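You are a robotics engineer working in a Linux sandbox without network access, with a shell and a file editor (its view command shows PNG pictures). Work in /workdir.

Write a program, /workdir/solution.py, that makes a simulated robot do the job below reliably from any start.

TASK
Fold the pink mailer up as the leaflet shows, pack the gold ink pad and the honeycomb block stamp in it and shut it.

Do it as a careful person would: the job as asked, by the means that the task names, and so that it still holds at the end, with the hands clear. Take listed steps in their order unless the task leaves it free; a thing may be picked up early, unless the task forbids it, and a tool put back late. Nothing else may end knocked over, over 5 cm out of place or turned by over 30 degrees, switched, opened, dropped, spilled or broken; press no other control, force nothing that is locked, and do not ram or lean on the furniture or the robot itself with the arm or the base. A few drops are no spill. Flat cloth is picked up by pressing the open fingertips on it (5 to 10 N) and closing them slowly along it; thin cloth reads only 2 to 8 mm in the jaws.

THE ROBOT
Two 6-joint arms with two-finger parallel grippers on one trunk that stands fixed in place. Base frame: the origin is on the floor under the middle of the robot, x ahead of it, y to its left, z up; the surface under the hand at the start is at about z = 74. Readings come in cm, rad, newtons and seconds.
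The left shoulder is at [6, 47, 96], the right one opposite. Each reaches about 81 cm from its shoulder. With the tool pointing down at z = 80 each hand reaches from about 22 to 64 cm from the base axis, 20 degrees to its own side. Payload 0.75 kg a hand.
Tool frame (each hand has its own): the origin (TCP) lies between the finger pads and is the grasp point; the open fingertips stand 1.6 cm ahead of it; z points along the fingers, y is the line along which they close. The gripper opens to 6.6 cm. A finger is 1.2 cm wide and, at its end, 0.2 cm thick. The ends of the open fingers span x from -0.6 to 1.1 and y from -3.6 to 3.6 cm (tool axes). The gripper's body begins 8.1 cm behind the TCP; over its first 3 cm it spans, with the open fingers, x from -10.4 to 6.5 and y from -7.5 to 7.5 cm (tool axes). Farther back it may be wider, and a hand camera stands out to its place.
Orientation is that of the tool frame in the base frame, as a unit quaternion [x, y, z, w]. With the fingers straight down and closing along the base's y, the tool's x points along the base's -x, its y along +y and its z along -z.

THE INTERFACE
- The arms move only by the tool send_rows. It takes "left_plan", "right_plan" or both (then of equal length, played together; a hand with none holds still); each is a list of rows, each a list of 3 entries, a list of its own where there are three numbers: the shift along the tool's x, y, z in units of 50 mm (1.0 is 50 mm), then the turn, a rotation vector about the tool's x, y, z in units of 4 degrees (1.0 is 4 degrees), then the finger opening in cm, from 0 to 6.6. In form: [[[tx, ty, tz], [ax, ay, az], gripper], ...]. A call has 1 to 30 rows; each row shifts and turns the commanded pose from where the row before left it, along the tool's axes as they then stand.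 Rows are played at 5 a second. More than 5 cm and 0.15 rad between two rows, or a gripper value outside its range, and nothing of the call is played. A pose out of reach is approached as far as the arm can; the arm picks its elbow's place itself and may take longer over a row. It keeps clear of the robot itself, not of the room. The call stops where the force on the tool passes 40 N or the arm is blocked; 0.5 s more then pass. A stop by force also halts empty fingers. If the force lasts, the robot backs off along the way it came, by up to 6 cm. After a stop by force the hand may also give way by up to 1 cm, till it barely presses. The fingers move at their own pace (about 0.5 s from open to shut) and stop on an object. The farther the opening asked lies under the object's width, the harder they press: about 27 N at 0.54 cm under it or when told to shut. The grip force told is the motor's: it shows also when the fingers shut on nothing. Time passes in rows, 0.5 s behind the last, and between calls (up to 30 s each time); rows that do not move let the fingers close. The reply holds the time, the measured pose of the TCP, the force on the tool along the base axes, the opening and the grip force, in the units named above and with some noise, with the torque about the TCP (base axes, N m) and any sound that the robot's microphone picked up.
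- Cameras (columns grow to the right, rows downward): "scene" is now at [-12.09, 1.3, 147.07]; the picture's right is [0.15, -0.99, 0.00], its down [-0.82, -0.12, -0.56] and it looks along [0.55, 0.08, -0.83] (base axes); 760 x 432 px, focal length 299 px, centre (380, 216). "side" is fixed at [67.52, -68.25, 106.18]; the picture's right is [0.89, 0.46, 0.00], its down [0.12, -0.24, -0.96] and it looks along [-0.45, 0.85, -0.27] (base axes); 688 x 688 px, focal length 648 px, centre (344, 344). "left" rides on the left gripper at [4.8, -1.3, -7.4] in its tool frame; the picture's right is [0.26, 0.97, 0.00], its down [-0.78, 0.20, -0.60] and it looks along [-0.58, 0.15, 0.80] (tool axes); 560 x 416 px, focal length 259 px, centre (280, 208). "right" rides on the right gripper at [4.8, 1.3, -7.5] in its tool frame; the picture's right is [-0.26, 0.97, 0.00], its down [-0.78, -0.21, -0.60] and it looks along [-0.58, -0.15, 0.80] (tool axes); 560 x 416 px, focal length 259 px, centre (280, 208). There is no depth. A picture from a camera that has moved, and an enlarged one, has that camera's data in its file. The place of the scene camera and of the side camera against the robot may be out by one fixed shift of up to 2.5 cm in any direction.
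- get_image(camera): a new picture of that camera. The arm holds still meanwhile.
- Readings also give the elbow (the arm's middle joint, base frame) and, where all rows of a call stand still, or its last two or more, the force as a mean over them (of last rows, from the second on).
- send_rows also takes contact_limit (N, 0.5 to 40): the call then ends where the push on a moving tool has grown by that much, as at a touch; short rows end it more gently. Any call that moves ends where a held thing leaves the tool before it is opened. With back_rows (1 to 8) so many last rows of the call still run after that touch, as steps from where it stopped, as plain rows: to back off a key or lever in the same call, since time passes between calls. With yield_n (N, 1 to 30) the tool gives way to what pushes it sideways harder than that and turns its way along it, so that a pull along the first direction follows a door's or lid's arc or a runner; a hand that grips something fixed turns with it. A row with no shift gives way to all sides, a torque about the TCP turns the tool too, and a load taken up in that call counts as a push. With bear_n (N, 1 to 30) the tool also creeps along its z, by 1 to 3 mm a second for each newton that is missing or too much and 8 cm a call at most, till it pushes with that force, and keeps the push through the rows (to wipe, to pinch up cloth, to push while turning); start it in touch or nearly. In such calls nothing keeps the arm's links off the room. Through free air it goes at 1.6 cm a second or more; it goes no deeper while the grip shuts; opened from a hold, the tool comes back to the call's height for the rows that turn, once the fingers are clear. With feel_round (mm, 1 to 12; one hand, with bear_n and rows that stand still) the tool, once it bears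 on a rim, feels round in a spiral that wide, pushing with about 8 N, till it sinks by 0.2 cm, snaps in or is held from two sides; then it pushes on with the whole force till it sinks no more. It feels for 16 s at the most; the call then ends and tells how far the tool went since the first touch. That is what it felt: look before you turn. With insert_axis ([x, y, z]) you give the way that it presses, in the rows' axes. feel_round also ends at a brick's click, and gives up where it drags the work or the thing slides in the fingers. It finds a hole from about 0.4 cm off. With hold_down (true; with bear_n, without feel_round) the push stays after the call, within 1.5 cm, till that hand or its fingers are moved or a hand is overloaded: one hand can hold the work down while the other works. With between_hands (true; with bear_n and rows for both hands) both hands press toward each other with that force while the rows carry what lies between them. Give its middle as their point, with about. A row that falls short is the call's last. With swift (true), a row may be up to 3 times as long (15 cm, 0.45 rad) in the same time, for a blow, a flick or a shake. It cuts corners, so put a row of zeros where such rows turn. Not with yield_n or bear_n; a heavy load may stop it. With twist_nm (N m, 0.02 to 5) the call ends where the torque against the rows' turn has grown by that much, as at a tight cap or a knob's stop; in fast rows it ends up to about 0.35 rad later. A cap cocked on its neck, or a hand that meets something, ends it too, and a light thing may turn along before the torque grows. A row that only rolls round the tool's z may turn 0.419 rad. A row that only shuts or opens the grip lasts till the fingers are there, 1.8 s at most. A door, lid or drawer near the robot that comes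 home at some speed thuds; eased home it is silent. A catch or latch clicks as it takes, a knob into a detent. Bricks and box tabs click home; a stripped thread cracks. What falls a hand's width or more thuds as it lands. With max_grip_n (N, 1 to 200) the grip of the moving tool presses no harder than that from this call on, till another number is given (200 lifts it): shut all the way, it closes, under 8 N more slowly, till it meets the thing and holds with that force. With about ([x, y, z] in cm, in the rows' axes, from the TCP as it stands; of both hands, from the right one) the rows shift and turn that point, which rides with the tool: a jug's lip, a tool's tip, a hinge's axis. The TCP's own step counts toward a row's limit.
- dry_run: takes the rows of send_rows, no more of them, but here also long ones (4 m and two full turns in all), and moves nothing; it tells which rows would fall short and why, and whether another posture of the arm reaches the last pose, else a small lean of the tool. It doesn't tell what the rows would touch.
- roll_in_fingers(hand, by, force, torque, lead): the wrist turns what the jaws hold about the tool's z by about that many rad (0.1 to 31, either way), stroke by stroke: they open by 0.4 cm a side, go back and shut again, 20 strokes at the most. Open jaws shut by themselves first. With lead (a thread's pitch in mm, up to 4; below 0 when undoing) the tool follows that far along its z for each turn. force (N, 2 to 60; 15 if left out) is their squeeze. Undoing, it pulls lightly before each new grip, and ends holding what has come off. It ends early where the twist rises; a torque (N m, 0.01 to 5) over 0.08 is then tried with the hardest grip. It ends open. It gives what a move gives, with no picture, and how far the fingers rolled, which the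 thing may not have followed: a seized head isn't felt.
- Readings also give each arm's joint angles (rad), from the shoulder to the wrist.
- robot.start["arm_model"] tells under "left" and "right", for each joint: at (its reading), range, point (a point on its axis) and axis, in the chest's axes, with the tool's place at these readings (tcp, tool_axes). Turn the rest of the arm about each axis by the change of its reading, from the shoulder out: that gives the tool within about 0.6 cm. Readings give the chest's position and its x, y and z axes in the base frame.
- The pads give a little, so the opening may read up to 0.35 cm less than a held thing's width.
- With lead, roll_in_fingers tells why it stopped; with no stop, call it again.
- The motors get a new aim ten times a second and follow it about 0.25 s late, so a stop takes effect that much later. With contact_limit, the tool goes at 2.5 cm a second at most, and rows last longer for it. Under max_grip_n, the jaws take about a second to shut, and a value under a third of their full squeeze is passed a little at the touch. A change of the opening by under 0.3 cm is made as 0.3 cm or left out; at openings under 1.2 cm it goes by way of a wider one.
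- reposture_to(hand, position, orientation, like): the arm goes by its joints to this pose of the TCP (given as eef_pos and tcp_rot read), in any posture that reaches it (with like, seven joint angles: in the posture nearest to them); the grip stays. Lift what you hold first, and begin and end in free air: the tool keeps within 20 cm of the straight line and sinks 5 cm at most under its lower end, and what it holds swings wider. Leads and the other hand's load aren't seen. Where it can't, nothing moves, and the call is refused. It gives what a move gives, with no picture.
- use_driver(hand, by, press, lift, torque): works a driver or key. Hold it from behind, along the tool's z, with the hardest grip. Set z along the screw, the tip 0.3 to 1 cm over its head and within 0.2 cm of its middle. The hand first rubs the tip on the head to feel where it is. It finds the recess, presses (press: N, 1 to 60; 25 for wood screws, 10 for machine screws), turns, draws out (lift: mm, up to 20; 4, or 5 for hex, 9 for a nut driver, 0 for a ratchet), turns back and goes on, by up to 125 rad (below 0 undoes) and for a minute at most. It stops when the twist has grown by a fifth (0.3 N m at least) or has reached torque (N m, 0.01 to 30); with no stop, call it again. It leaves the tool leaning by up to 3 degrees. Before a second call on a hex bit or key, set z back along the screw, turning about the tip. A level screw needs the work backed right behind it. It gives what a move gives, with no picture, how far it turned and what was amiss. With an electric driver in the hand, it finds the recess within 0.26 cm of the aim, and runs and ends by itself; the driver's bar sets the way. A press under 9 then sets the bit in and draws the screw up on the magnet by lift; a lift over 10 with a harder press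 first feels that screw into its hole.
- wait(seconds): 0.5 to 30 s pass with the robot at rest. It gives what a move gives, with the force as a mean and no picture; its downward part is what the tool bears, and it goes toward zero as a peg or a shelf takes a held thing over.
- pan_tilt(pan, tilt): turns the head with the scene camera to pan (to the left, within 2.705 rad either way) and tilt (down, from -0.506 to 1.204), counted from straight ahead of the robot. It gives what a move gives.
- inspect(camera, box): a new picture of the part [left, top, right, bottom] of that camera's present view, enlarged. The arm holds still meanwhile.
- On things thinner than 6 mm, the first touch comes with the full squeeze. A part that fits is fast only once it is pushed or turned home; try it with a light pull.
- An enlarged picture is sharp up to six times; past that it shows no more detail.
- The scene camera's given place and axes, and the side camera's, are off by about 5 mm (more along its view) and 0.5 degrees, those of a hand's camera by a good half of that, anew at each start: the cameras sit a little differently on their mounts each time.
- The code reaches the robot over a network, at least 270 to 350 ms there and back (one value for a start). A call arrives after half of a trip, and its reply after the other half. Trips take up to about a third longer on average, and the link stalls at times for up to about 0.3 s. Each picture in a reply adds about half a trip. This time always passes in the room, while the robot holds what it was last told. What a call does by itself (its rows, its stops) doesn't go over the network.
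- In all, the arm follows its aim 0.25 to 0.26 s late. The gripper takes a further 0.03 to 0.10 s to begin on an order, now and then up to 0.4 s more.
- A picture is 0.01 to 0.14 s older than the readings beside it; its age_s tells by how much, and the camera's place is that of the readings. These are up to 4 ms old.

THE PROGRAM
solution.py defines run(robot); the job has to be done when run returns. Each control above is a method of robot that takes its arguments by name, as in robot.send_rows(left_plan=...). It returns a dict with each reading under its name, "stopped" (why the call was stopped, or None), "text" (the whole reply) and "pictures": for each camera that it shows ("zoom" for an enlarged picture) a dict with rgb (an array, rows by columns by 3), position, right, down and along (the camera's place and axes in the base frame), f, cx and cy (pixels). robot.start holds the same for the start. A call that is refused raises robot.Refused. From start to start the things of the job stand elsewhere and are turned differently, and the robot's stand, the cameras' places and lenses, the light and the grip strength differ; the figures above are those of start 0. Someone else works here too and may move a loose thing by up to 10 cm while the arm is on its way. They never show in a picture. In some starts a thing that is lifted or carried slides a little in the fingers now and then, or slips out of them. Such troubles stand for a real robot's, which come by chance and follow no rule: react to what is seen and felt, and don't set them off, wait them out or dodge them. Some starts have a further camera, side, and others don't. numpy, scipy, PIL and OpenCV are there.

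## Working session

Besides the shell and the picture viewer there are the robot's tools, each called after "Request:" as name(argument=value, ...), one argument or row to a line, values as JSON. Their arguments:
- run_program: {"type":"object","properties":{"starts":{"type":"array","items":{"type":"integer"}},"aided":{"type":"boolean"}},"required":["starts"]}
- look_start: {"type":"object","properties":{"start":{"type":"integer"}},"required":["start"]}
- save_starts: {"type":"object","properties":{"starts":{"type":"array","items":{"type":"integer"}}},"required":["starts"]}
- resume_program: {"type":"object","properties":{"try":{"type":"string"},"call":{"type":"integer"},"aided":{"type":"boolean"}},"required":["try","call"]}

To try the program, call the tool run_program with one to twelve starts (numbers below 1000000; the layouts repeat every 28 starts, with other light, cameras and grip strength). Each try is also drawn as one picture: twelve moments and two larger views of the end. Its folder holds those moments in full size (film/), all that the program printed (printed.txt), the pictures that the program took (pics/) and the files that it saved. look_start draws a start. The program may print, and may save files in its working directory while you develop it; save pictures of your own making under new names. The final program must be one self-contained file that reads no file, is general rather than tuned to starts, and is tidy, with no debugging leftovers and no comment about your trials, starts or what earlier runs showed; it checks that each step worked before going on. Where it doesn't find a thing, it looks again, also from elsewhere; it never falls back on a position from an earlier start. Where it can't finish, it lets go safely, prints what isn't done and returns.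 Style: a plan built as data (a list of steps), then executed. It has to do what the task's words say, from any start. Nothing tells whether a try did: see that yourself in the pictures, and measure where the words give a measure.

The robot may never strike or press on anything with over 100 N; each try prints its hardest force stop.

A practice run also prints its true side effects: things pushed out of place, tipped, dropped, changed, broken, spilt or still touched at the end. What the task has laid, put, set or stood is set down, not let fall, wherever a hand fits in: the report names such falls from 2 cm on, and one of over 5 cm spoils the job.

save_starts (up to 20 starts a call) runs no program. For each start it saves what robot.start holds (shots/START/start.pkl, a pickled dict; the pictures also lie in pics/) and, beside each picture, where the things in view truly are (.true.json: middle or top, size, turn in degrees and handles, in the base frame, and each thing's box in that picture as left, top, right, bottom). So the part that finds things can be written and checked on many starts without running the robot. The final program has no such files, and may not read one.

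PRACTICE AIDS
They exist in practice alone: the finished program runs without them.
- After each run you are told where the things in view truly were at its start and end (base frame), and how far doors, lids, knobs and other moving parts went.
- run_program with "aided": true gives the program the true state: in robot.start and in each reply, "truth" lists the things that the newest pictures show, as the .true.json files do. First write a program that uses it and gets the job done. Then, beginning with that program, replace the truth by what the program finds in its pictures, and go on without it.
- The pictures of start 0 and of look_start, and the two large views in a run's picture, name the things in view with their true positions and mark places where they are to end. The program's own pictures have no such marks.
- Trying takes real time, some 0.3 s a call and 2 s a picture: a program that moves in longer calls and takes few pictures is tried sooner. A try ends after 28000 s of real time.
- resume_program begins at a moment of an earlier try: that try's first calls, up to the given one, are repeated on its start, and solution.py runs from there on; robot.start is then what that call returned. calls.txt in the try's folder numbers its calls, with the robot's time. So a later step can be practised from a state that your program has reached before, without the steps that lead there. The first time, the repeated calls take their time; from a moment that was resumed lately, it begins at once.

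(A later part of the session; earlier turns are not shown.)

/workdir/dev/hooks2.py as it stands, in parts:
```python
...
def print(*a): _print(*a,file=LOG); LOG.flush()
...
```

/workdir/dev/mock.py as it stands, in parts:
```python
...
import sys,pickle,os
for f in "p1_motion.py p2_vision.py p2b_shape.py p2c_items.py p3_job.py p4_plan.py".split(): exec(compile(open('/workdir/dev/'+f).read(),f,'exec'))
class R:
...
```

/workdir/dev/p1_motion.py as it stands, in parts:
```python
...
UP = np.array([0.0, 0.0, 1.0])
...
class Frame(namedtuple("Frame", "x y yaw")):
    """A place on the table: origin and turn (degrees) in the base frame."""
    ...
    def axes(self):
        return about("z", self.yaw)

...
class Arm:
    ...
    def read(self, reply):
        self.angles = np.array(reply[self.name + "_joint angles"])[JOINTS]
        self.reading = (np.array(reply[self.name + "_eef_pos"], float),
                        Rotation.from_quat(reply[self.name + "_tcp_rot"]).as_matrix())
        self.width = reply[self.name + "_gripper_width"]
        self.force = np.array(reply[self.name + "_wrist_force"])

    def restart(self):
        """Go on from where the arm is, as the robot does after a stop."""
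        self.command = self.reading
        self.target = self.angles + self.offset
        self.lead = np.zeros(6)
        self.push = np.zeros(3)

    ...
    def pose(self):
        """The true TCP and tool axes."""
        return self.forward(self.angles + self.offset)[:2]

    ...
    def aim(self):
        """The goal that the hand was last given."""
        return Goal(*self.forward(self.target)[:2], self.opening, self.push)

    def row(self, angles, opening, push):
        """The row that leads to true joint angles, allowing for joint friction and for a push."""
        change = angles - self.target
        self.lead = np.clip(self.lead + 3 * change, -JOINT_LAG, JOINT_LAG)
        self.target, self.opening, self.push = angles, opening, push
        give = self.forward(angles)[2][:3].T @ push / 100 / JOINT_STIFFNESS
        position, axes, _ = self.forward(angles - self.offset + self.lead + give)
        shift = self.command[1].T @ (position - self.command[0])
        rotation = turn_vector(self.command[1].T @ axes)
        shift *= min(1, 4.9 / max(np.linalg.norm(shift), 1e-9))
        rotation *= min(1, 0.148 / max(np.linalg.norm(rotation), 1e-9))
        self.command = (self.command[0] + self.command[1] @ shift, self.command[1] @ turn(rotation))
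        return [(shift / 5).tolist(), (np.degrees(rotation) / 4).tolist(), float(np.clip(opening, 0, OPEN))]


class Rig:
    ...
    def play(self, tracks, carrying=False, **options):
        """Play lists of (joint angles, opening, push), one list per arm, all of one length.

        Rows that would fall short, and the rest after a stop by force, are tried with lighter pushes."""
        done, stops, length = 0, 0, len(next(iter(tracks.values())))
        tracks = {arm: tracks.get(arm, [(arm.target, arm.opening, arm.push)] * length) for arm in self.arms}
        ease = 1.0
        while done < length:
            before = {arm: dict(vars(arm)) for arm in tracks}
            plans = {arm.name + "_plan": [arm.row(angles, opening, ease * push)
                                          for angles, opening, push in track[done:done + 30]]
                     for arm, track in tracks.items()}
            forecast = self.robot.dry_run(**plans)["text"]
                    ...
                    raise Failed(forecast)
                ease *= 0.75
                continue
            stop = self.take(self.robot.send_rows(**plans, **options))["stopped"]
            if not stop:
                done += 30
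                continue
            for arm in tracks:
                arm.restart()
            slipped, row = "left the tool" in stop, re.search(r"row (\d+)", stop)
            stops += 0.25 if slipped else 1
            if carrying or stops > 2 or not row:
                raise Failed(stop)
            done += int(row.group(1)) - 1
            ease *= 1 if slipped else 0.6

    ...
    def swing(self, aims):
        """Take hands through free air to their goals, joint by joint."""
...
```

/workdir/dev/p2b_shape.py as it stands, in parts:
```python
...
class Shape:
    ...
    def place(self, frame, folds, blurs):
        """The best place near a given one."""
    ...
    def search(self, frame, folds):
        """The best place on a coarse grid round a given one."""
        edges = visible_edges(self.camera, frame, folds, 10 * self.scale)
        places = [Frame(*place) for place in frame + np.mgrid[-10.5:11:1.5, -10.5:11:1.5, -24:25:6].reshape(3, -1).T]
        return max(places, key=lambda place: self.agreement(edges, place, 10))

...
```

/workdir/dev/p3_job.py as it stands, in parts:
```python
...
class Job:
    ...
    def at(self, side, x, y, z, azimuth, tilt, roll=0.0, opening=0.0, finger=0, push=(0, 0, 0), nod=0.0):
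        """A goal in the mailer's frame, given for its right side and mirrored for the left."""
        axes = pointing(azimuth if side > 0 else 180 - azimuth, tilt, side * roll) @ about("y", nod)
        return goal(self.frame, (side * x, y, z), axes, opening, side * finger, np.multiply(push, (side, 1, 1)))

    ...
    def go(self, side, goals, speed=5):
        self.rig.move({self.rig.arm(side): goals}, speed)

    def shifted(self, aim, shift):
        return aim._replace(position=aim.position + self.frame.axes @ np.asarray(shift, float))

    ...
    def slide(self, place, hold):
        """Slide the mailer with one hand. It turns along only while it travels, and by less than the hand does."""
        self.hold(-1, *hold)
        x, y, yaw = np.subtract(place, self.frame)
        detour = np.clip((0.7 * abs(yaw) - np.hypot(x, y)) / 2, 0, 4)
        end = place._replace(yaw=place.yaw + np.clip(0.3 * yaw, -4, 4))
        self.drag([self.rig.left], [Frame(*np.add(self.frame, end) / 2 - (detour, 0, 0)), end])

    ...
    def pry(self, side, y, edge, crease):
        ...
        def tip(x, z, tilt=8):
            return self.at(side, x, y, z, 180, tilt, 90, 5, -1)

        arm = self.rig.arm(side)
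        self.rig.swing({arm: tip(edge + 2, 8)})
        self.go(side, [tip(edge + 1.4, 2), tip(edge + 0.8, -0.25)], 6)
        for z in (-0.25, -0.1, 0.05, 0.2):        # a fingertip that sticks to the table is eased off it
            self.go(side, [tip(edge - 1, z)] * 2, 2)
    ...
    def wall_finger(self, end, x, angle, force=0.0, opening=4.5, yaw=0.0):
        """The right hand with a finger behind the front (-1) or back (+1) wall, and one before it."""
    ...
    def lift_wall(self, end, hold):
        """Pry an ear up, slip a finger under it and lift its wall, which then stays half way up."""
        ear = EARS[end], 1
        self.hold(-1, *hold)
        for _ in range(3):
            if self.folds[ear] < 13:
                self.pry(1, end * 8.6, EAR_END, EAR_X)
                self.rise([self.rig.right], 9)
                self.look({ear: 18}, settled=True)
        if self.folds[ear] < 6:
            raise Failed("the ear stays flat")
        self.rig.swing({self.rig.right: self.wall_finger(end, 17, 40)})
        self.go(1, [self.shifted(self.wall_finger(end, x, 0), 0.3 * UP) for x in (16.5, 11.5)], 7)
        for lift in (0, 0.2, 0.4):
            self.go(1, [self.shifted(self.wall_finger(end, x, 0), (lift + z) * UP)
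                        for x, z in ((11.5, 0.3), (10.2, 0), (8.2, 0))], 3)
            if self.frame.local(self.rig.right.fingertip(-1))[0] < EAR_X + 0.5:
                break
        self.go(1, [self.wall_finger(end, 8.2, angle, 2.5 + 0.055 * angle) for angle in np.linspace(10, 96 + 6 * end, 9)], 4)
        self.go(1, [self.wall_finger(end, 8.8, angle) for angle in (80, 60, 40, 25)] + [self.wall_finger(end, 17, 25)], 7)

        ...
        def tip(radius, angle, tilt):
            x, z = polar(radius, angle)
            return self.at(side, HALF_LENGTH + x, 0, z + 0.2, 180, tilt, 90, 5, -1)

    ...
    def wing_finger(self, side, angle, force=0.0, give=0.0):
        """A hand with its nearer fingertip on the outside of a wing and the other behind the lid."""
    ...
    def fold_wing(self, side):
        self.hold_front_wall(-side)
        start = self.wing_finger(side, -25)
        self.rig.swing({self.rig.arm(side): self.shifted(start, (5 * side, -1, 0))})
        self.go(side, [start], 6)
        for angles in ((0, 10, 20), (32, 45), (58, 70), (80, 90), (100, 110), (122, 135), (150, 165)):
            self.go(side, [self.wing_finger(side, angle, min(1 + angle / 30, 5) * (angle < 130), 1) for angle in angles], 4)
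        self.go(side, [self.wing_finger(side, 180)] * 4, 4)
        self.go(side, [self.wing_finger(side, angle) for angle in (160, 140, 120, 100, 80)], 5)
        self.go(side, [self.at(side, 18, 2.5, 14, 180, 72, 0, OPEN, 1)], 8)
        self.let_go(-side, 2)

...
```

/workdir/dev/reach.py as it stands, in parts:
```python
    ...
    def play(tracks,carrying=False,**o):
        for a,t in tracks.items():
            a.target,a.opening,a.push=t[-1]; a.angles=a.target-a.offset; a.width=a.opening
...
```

View /workdir/runs/091_start12/film.png

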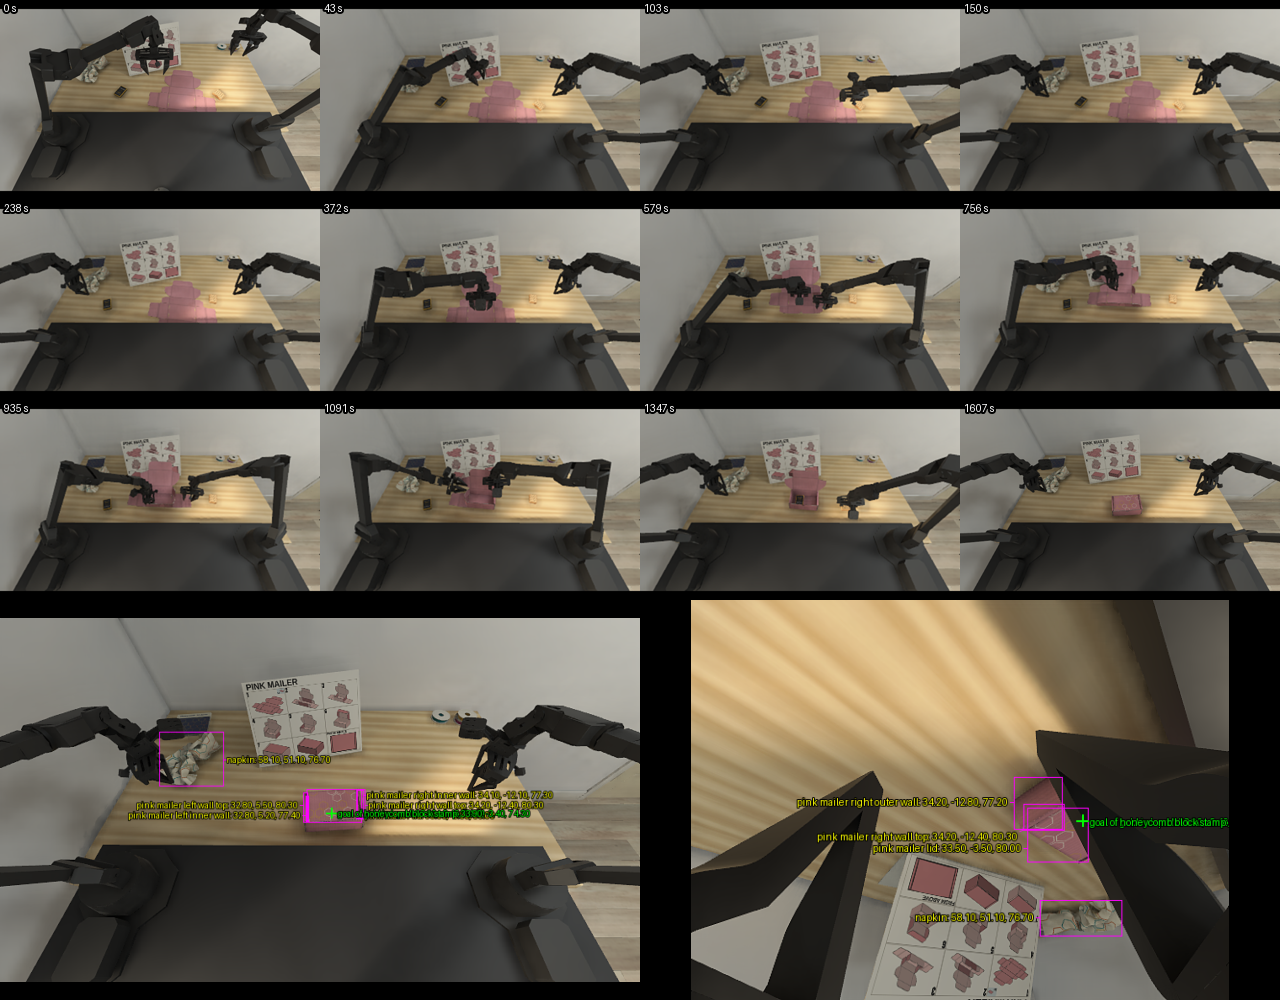

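```bash
cd /workdir/dev; ./s.sh 091_start12 436 497; echo; ./s.sh 091_start12 640 712 | grep -v "^LOOK\." | cut -c1-140 | head -24; echo; grep "side lid" ../runs/091_start*/dev.txt | cut -c9-; echo;  ./s.sh 091_start0 100 140
```

```text
LOOK 438 q0.27 [40.6 -0.3 -90.4] err [0.2 -0.2 0.3]
440 hold | B=58 | 40.6 0.1 74.1 -90 t0 l[-1.1 1.7 0.4] e[-0.1 -0.5 -0] F[-13 -8 26] w6.50
LOOK 441 q0.32 [40.6 -0.3 -90.4] err [0.2 -0.2 0.3]
445 pry | | 40.6 0.1 74.1 -90 t0 r[13.1 -8.3 0.4] e[0.3 0.3 0.3] F[12 -8 15] w5.10
447 pry | | 40.7 0.1 74.1 -90 t0 r[12.9 -8.1 0.3] e[1.9 0.5 0.2] F[24 -13 26] w5.29
449 pry | | 40.7 0.1 74.1 -90 t0 r[12.9 -8.1 0.3] e[1.9 0.5 0] F[20 -11 18] w5.29
451 pry | | 40.7 0.1 74.1 -90 t0 r[11.7 -8.1 0.4] e[0.7 0.5 0] F[6 -1 2] w5.12
453 pry | Rfe=3 | 40.7 0.1 74.1 -90 t0 r[11.7 -8.1 0.6] e[0.7 0.5 -0.6] F[1 2 -5] w5.07
455 pry | Rfe=27 | 40.7 0.1 74.1 -90 t0 r[11 -8 3.2] e[1.8 0.6 -0.9] F[12 -1 0] w5.21
457 pry | Rfe=9 | 40.7 0.1 74.1 -90 t0 r[14.3 -8.4 4] e[0.2 0.2 -0.4] F[-5 5 -3] w5.04
LOOK 460 q0.28 [40.7 -0.3 -90.8] err [0.3 -0.2 0.3] Rfe=10
464 pry | | 40.7 0.1 74.1 -90 t0 r[12.9 -8.3 0.4] e[0.2 0.3 0.3] F[10 -6 12] w5.10
466 pry | | 40.7 0.1 74.1 -90 t0 r[12.8 -8.2 0.3] e[1.8 0.4 0.2] F[24 -13 25] w5.26
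468 pry | Rfe=8 | 40.7 0.1 74.1 -90 t0 r[11.5 -8 0.4] e[0.6 0.5 0.1] F[8 -3 3] w5.10
470 pry | Rfe=11 | 40.7 0.1 74.1 -90 t0 r[11.5 -8.2 0.7] e[0.6 0.4 -0.5] F[1 0 -5] w5.07
472 pry | Rfe=45 | 40.8 0.1 74.1 -90 t0 r[9.8 -8.4 3.5] e[0.6 0.2 -0.7] F[2 1 -4] w5.07
474 pry | Rfe=20 | 40.8 0.1 74.1 -90 t0 r[14.3 -8.3 3.9] e[0.2 0.3 -0.5] F[-6 4 -4] w5.04
LOOK 477 q0.27 [40.7 -0.4 -90.8] err [0.2 -0.2 0.4] Rfe=21
![481] stopped in row 8 (right hand): the force on the tool passed its limit at 43 N (the readings are from after the stop); the commanded pose is now the measured one
483 lift_wall | | 40.8 0.0 74.1 -90 t0 r[11 -10.1 1.8] e[1 0.2 -0.2] F[18 -10 16] w4.54
![485] stopped in row 5 (right hand): the force on the tool passed its limit at 44 N (the readings are from after the stop); the commanded pose is now the measured one
![487] stopped in row 3 (right hand): the force on the tool passed its limit at 40 N (the readings are from after the stop); the commanded pose is now the measured one
![489] stopped in row 2 (right hand): the force on the tool passed its limit at 40 N (the readings are from after the stop); the commanded pose is now the measured one
489 lift_wall | Rfe=30 | 41.1 0.1 74.2 -91 t0 r[8.6 -9.2 1.8] e[0 0 0] F[-4 3 -3] w4.54
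Could not lift the front wall: stopped in row 2 (right hand): the force on the tool passed its limit at 40 N (the readings are from after the stop); the commanded pose is now the measured one
491 back_off | Rfe=24 | 41.0 0.3 74.3 -91 t2 l[-1.4 -0.5 8.5] e[-0.3 -0.3 -0.6] F[10 7 -3] w6.58
493 back_off | Rfe=20 | 41.0 0.3 74.1 -91 t0 r[15.3 -9.7 8.1] e[0.3 -0.3 -0.1] F[-4 4 -5] w5.52

LOOK 642 q0.40 [39.8 0.8 -92.6] err [0.2 -0.2 0.5]
644 hold | | 39.8 1.2 74.1 -92 t0 l[-3.8 -2.6 0.4] e[-0.6 -0.6 -0.1] F[-3 -1 22] w1.99
LOOK 645 q0.31 [39.8 0.8 -92.7] err [0.2 -0.2 0.3]
649 pry | | 39.8 1.2 74.1 -92 t0 r[20.9 -0.2 0.4] e[0.6 -0.2 0.3] F[8 -8 10] w5.01
651 pry | | 39.8 1.2 74.1 -92 t0 r[20.8 -0.1 0.3] e[2.2 -0.1 0.2] F[18 -14 18] w5.15
653 pry | | 39.8 1.2 74.1 -92 t0 r[19.3 0 0.5] e[0.8 0 0.3] F[6 -5 3] w4.98
655 pry | | 39.8 1.2 74.1 -92 t0 r[19.3 -0.2 0.9] e[0.8 -0.2 -0.4] F[0 1 -5] w4.96
657 pry | | 39.8 1.2 74.1 -92 t0 r[14.6 -0.4 9.3] e[0.6 -0.3 -0.4] F[-1 1 -4] w4.96
659 pry | | 39.8 1.2 74.1 -92 t0 r[22.3 -0.2 9.1] e[0.7 -0.2 -0.4] F[-5 6 -4] w4.96
LOOK 660 q0.33 [39.8 0.7 -92.7] err [0.3 -0.2 0.4] Rout=0 Rtop=0 Rin=0
664 pry | | 39.8 1.1 74.1 -92 t0 r[20.9 -0.1 0.4] e[0.6 -0.1 0.3] F[8 -7 11] w4.98
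666 pry | | 39.8 1.1 74.1 -92 t0 r[20.8 0 0.3] e[2.2 0 0.2] F[19 -13 19] w5.12
668 pry | | 39.8 1.1 74.1 -92 t0 r[19.2 0 0.5] e[0.7 0 0.3] F[6 -3 2] w5.01
670 pry | | 39.9 1.1 74.1 -92 t0 r[19.3 -0.2 0.9] e[0.8 -0.2 -0.4] F[1 0 -5] w4.96
672 pry | | 39.9 1.1 74.1 -92 t0 r[14.5 -0.4 9.2] e[0.5 -0.3 -0.4] F[0 1 -5] w4.96
674 pry | | 39.9 1.1 74.1 -92 t0 r[22.3 -0.4 9.2] e[0.7 -0.4 -0.2] F[-5 7 -3] w4.96
LOOK 675 q0.33 [39.8 0.7 -92.7] err [0.2 -0.2 0.3] Rout=0 Rtop=0 Rin=0
679 pry | | 39.9 1.1 74.1 -92 t0 r[20.8 -0.3 0.4] e[0.5 -0.2 0.3] F[9 -9 8] w5.01
681 pry | | 39.9 1.1 74.1 -92 t0 r[20.7 -0.1 0.3] e[2.2 -0.1 0.2] F[19 -14 19] w5.15
683 pry | | 39.9 1.1 74.1 -92 t0 r[19.3 0.1 0.6] e[0.8 0.1 0.3] F[6 -4 4] w4.98
685 pry | | 39.9 1.1 74.1 -92 t0 r[19.4 -0.2 0.8] e[0.8 -0.2 -0.4] F[0 0 -3] w4.96
687 pry | | 39.9 1.1 74.1 -92 t0 r[14.5 -0.4 9.2] e[0.5 -0.4 -0.5] F[0 0 -4] w4.96
689 pry | | 39.9 1.1 74.1 -92 t0 r[22.3 -0.3 9.2] e[0.6 -0.3 -0.3] F[-5 6 -2] w4.96
LOOK 690 q0.33 [39.8 0.7 -92.6] err [0.2 -0.2 0.3] Rout=0 Rtop=0 Rin=0

091_start0/dev.txt:  ! side lid 90 true 91.1 [-0.1  0.   0.3] [18, 13, 0, -7, -10, -26, -30, -34, -37, -37, -38, -37, -38]
091_start12/dev.txt:  ! side lid 86 true 91.1 [ 0.2  0.2 -0.9] [6, 6, 8, -7, -15, -33, -32, -37, -41, -44, -45, -45, -47]
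091_start13/dev.txt:  ! side lid 90 true 91.1 [-0.1  0.   1.1] [6, 0, -10, -15, -16, -31, -33, -36, -36, -37, -39, -40, -40]
091_start14/dev.txt:  ! side lid 90 true 91.0 [ 0.2 -0.   0.5] [10, 1, -9, -15, -16, -37, -39, -42, -44, -46, -46, -47, -48]
091_start15/dev.txt:  ! side lid 90 true 91.1 [ 0.2 -0.   1.3] [7, -6, -16, -18, -20, -44, -48, -48, -49, -50, -50, -51, -51]
091_start3/dev.txt:  ! side lid 90 true 91.1 [ 0.1 -0.1  1.3] [10, 0, -10, -11, -13, -35, -39, -41, -43, -44, -45, -46, -47]

LOOK 100 q0.30 [25 13.3 -63.5] err [0 0 -0]
STEP 100 move the honeycomb block stamp out of the way
ITEM 101 honey q0.72 [30.8 -25.5 -104] floor 0.0 ('true', [31.3, -25.3, 74.9], 76.0, 0, True)
105 pick | | 25.8 13.6 74.1 -64 t0 r[37.4 -12.3 9.9] e[0 -0.3 -0.1] F[3 -5 0] w6.59
107 pick | | 25.8 13.6 74.1 -64 t0 r[37.3 -11.9 10.2] e[-0.1 -0.1 0.1] F[1 -7 0] w6.59
ITEM 109 honey q0.64 [30.7 -25.5 -104] floor 0.0 ('true', [31.3, -25.3, 74.9], 76.0, 0, True)
111 pick | | 25.8 13.6 74.1 -64 t0 r[37.2 -12 4.2] e[-0.2 0.1 0.2] F[1 2 3] w6.59
113 pick | | 25.8 13.6 74.1 -64 t0 r[37.2 -12.2 3.9] e[-0.3 -0.1 0] F[0 0 3] w6.59
ITEM 115 honey q0.63 [30.6 -25.5 -104] floor 0.0 ('true', [31.3, -25.3, 74.9], 76.0, 0, True)
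117 pick | | 25.8 13.6 74.1 -64 t0 r[37.1 -12.2 3.2] e[-0.2 0 0.2] F[0 2 3] w6.59
119 pick | | 25.8 13.6 74.1 -64 t0 r[37.2 -12.2 2.5] e[-0.3 -0.1 0.2] F[0 0 2] w6.59
![121] right hand out of reach, approached as far as the arm can: row 3 (row 3: the arm would meet the robot's body; short by 0.3 cm and 0.0 rad)
121 pick | | 25.8 13.6 74.1 -64 t0 r[37.4 -12.2 0.9] e[-0.3 0 0.5] F[-1 1 2] w6.59
123 pick | | 25.8 13.6 74.1 -64 t0 r[37.3 -12.1 0.9] e[-0.3 0 0.5] F[-1 -1 4] w4.88
![126] stopped in row 9 (right hand): the held thing left the tool; the commanded pose is now the measured one
126 move_item | | 25.8 13.6 74.1 -64 t0 r[45.5 -12.3 4.4] e[0 0 0] F[0 3 0] w0.00
Could not move the honeycomb block stamp out of the way: stopped in row 9 (right hand): the held thing left the tool; the commanded pose is now the measured one
128 back_off | | 25.8 13.6 74.1 -64 t0 r[43.9 -14.6 12.9] e[0 -0.3 -0.1] F[0 -1 -5] w1.00
LOOK 133 q0.30 [25 13.3 -63.5] err [0 0 -0]
NOT DONE move the honeycomb block stamp out of the way
STEP 133 move the honeycomb block stamp out of the way
ITEM 134 honey q0.71 [33.3 -31 -107] floor 0.0 ('true', [33.8, -30.9, 74.9], 73.0, 0, True)
138 pick | | 25.8 13.6 74.1 -64 t0 r[43.6 -12.5 9.7] e[0.1 -0.2 -0.3] F[1 -6 0] w6.59
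140 pick | | 25.8 13.6 74.1 -64 t0 r[43.7 -12.4 9.9] e[0.2 -0.3 -0.3] F[3 -5 -2] w6.59
```

```bash
cd /workdir/dev; ./s.sh 091_start12 699 733 | cut -c1-140 | head -12; for s in 0 3 13 14 15 12; do grep -A5 -h "^ LOOK.*R[bf]e=[12]" ../runs/091_start$s/dev.txt | grep "lift_wall" | head -0; grep -h " lift_wall " ../runs/091_start$s/dev.txt | sed 's/.*t[0-9] r/r/' | awk 'NR%4==1||NR%4==2' | tr -s ' ' | tr '\n' ';' | sed 's/w4\.[0-9]*//g'; echo; done
```

```text
LOOK 699 q0.44 [39.9 0.7 -92.7] err [0.2 -0.2 0.4] Rout=0 Rtop=0 Rin=0
NOT DONE raise the right side
STEP 699 raise the right side
LOOK 702 q0.41 [39.9 0.7 -92.7] err [0.2 -0.2 0]
704 hold | | 40.0 1.1 74.1 -92 t0 l[-3.8 -2.8 0.3] e[-0.6 -0.7 -0.1] F[-5 -3 24] w1.96
LOOK 705 q0.32 [40 0.7 -92.8] err [0.3 -0.2 0.2]
709 pry | | 40.0 1.1 74.1 -92 t0 r[20.9 -0.1 0.4] e[0.6 -0.1 0.3] F[9 -9 9] w5.01
711 pry | | 40.0 1.1 74.1 -92 t0 r[20.7 0 0.3] e[2.2 0.1 0.2] F[20 -13 19] w5.12
713 pry | | 40.0 1.1 74.1 -92 t0 r[19.3 -0.1 0.5] e[0.8 -0.1 0.2] F[6 -4 3] w5.01
715 pry | Rout=2 | 40.0 1.1 74.1 -92 t0 r[19.3 -0.2 0.9] e[0.8 -0.1 -0.4] F[0 2 -5] w4.98
717 pry | Rin=14 Rtop=32 Rout=23 | 40.0 1.0 74.1 -92 t0 r[15 -0.1 9.1] e[1 -0.1 -0.5] F[4 -1 -4] w4.98
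719 pry | Rin=0 Rtop=11 Rout=5 | 40.0 1.0 74.1 -92 t0 r[22.3 -0.3 9.2] e[0.6 -0.2 -0.2] F[-5 5 -3] w4.96
r[10.1 10.2 1.8] e[ 0.2 -0.1 -0.2] F[ 5 -6 4] ;r[ 7.8 10.9 1.7] e[ 1.2 0.6 -0.1] F[ 13 -10 11] ;r[ 10.1 -10.4 2. ] e[ 0.2 -0.1 -0. ] F[ 5 -4 4] ;r[ 7.7 -9.5 1.7] e[ 1.1 0.8 -0. ] F[16 -8 14] ;
r[ 9.8 10.4 2.3] e[-0.1 0.1 0.2] F[ 5 -4 3] ;r[ 7.5 10.8 1.6] e[ 0.8 0.5 -0.1] F[16 -8 10] ;r[ 9.9 -10. 2.3] e[-0.1 0.2 0.2] F[ 5 -3 2] ;r[ 7.5 -9.8 1.6] e[ 0.9 0.5 -0.1] F[17 -8 13] ;
r[10.1 10.5 1.8] e[ 0.2 0.2 -0.3] F[ 5 -3 4] ;r[ 7.4 11.2 1.7] e[ 0.8 0.9 -0.1] F[13 -8 11] ;r[ 9.9 -10.1 1.9] e[-0. 0.2 -0.2] F[ 6 -3 3] ;r[ 7.4 -9.4 1.6] e[ 0.7 0.8 -0.1] F[16 -7 13] ;
r[ 9.7 10.3 2. ] e[-0.2 0. -0. ] F[ 5 -5 2] ;r[ 7.4 10.9 1.8] e[0.8 0.6 0.1] F[ 14 -10 10] ;r[ 9.7 -10.1 2.2] e[-0.2 0.1 0.2] F[ 5 -4 3] ;r[ 7.3 -9.8 1.7] e[0.7 0.5 0. ] F[17 -8 11] ;
r[ 9.9 10.4 2. ] e[-0. 0.1 -0. ] F[ 5 -5 4] ;r[ 7.3 11. 1.8] e[0.7 0.7 0. ] F[15 -9 12] ;r[ 9.9 -10.1 2.3] e[-0. 0.2 0.3] F[ 4 -4 3] ;r[ 7.3 -9.7 1.6] e[ 0.7 0.6 -0.1] F[11 -3 7] ;
r[10.1 10.7 1.9] e[ 0.2 0.4 -0.1] F[ 4 -5 3] ;r[ 7.6 11.6 1.8] e[1. 1.3 0.1] F[12 -5 10] ;r[ 11. -10.1 1.8] e[ 1. 0.2 -0.2] F[ 18 -10 16] ;r[ 8.6 -9.2 1.8] e[0. 0. 0.] F[-4 3 -3] ;r[ 8.7 -3.2 4.6] e[ 0.5 0.4 -0. ] F[ 5 -9 2] ;r[15.9 -9.9 4. ] e[ 0.3 -0.2 0. ] F[-3 3 -6] ;
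```

```bash
cd /workdir/dev; python3 - <<'P'
import re,glob
for d in sorted(glob.glob('../runs/091_start*')+glob.glob('../runs/087_start*')):
    L=open(d+'/dev.txt').read().split('\n'); out=[]; cur=[]; step=''
    for l in L:
        if l.startswith('STEP'): step=l.split()[4][0]+l.split()[2][0] if len(l.split())>4 else ''
        if ' pry |' in l:
            e=re.search(r'e\[(.*?)\]',l)[1].split(); cur.append(e)
        elif cur and l.startswith(' LOOK'):
            r=re.search(r'(?:e|out)=(\d+)( \w+top=(\d+))?',l)
            out.append('%s%d %s/%s/%s>%s'%(step,len(cur),cur[-3][0],cur[-1][0],cur[-1][2],r[1]+('+'+r[3] if r[3] else ''))); cur=[]
    print(d[-7:],' '.join(out).replace('0.','.'))
P
```

```text
start11 bl5 .8/-.1/-.2>13 fl5 .8/-./-.1>24 rr5 .7/-.2/-.2>11+4 lr5 -.9/.1/-.3>0+9 lr5 -.9/.1/-.4>8+13
start12 bl6 .8/.3/-.5>3 bl7 .8/.2/-.4>18 fl6 .6/-.1/-.2>3 fl6 .6/./-.3>18
start13 bl6 .8/.2/-.6>9 bl6 .7/.2/-.4>21 fl6 .9/.1/-.3>10 fl6 .7/-.1/-.3>24
_start2 bl5 .9/.1/-.4>12 bl5 .6/.1/-.3>24 fl5 .9/.1/-.2>24 rr5 .8/.3/-.4>8+10 lr6 -.8/./-.3>5+0 lr7 -.6/./-.5>10+10
_start4 bl5 .9/-.2/-.2>13 fl5 1./-.1/.>24 rr6 1./-./-.3>10+12 lr5 -.8/-.3/-.4>5+0 lr5 -.7/-.2/-.4>8+10
_start5 bl5 .8/-./-.1>15 fl5 .9/.1/-.2>13 rr5 .9/./-.4>11+4
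_start0 bl7 1./.1/-.6>3 bl6 1./.1/-.6>22 fl6 1./.1/-.3>9 fl6 .9/.2/-.4>22 rr6 1./.5/-.5>0+7 rr6 .9/.4/-.4>5+13 lr6 -.8/-.3/-.5>0+12
start12 bl7 .8/.2/-.5>3 bl7 .9/.3/-.4>9 bl7 .7/.3/-.5>19 fl7 .7/.2/-.4>10 fl6 .6/.2/-.5>21 rr6 .8/.7/-.4>0+0 rr6 .8/.7/-.2>0+0 rr6 .8/.6/-.3>0+0 rr6 .8/.6/-.2>5+9 lr5 -.9/-.3/-.1>0+7 lr5 -.8/-.2/-.>8+10
start13 bl6 .8/-./-.4>3 bl6 .6/./-.4>21 fl6 .8/.1/-.3>12 fl6 .5/.1/-.4>24 rr6 .8/./-.6>8+10 lr5 -.9/-./-.4>5+0 lr5 -1.1/./-.2>10+12
start14 bl5 .9/-.1/-.3>12 bl5 .5/-.2/-.2>25 fl5 .9/-.2/-.1>24 rr5 .9/.1/-.3>8+10 lr5 -.9/-.1/-.2>5+0 lr5 -.9/-./-.2>8+12
start15 bl5 .8/-.1/-.4>12 bl5 .3/-.2/-.3>24 fl5 .9/-./-.1>13 rr5 .8/.1/-.2>9+9 lr5 -.8/.4/-.5>0+12
_start3 bl5 .9/.1/-.1>15 fl5 .9/-./.1>16 rr5 .9/.1/-.1>0+9 rr5 .6/./.>8+10 lr6 -.6/.1/-.2>0+7 lr7 -.7/./-.4>8+10
```

```bash
cd /workdir/dev; cat > ed.py <<'P'
def sub(f,a,b):
    s=open(f).read(); assert s.count(a)==1,(f,a,s.count(a)); open(f,'w').write(s.replace(a,b))
J='p3_job.py'; M='p1_motion.py'; PL='p4_plan.py'; S='p2b_shape.py'
P
python3 - <<'P'
from ed import *
sub(J,'''            return self.at(side, x, y, z, 180, tilt, 90, 5, -1)

        arm = self.rig.arm(side)
        self.rig.swing({arm: tip(edge + 2, 8)})
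        self.go(side, [tip(edge + 1.4, 2), tip(edge + 0.8, -0.25)], 6)
''','''            return self.shifted(self.at(side, x, y, z, 180, tilt, 90, 5, -1), trim)

        arm, trim = self.rig.arm(side), np.zeros(3)
        self.rig.swing({arm: tip(edge + 2, 8)})
        self.go(side, [tip(edge + 1.4, 2)] * 2, 6)
        x, _, z = self.frame.axes.T @ arm.miss()
        trim = side * np.clip(side * x + 0.2, -0.6, 0), 0, np.clip(z, 0, 0.3)
        self.go(side, [tip(edge + 0.8, -0.25)], 6)
''')
sub(M,'''    def row(self, angles, opening, push):''','''    def miss(self):
        """The way from where the TCP is to where it is meant to be."""
        return self.aim().position - self.pose()[0]

    def row(self, angles, opening, push):''')
sub(M,'''        Rows that would fall short, and the rest after a stop by force, are tried with lighter pushes."""''','''        Rows that would fall short, and the rest after a stop by force, are tried with lighter pushes.
        With a contact limit, a stop just ends the play."""''')
sub(M,'''                arm.restart()
            slipped, row''','''                arm.restart()
            if "contact_limit" in options:
                return
            slipped, row''')
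sub(J,'''        self.go(1, [self.shifted(self.wall_finger(end, x, 0), 0.3 * UP) for x in (16.5, 11.5)], 7)
        for lift in (0, 0.2, 0.4):
            self.go(1, [self.shifted(self.wall_finger(end, x, 0), (lift + z) * UP)
                        for x, z in ((11.5, 0.3), (10.2, 0), (8.2, 0))], 3)
''','''        self.go(1, [self.shifted(self.wall_finger(end, x, 0), 0.55 * UP) for x in (16.5, 12)], 7)
        sag = np.clip(self.rig.right.miss()[2], 0, 0.3)
        for lift in (0, 0.2, 0.4):
            self.go(1, [self.shifted(self.wall_finger(end, x, 0), (sag + lift + z) * UP)
                        for x, z in ((11.5, 0.3), (10.2, 0), (8.2, 0))], 3)
''')
sub(M,'''
        With a contact limit, a stop just ends the play."""''','"""')
sub(M,'''            if "contact_limit" in options:
                return
''','')
sub(J,'''        end = place._replace(yaw=place.yaw + np.clip(0.3 * yaw, -4, 4))
''','''        end = Frame(*np.add(place, (0.12 * x, 0.12 * y, np.clip(0.3 * yaw, -4, 4))))
''')
sub(J,'''It turns along only while it travels, and by less than the hand does."""''','''It lags behind the hand, and turns along only while it travels."""''')
sub(J,'''        start = self.wing_finger(side, -25)
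        self.rig.swing({self.rig.arm(side): self.shifted(start, (5 * side, -1, 0))})
        self.go(side, [start], 6)
        for angles in ((0, 10, 20),''','''        start = self.wing_finger(side, -33)
        self.rig.swing({self.rig.arm(side): self.shifted(start, (5 * side, -0.2, 0))})
        self.go(side, [start], 6)
        for angles in ((0, 10, 20),''')
P
./build.sh -; python3 mock.py 1 2>&1 | tail -7; python3 reach.py 4 "[(0,0,0),(2,0,4),(-2,0,4),(2,2,-4),(-2,-2,-4),(2,-2,4),(-2,2,0)]" "fold the right wing" "fold the left wing" 2>&1 | tail; git -C /workdir status 2>/dev/null | head -1
```

```text
0 (0, 0, 0) []
1 (2, 0, 5) []
2 (-2, 0, -5) []
3 (2, 2, -5) []
4 (-2, -2, 5) []
5 (0, 2, 5) []
6 (0, -2, -5) []
(0, 0, 0) {}
(2, 0, 4) {}
(-2, 0, 4) {}
(2, 2, -4) {}
(-2, -2, -4) {}
(2, -2, 4) {}
(-2, 2, 0) {}
```

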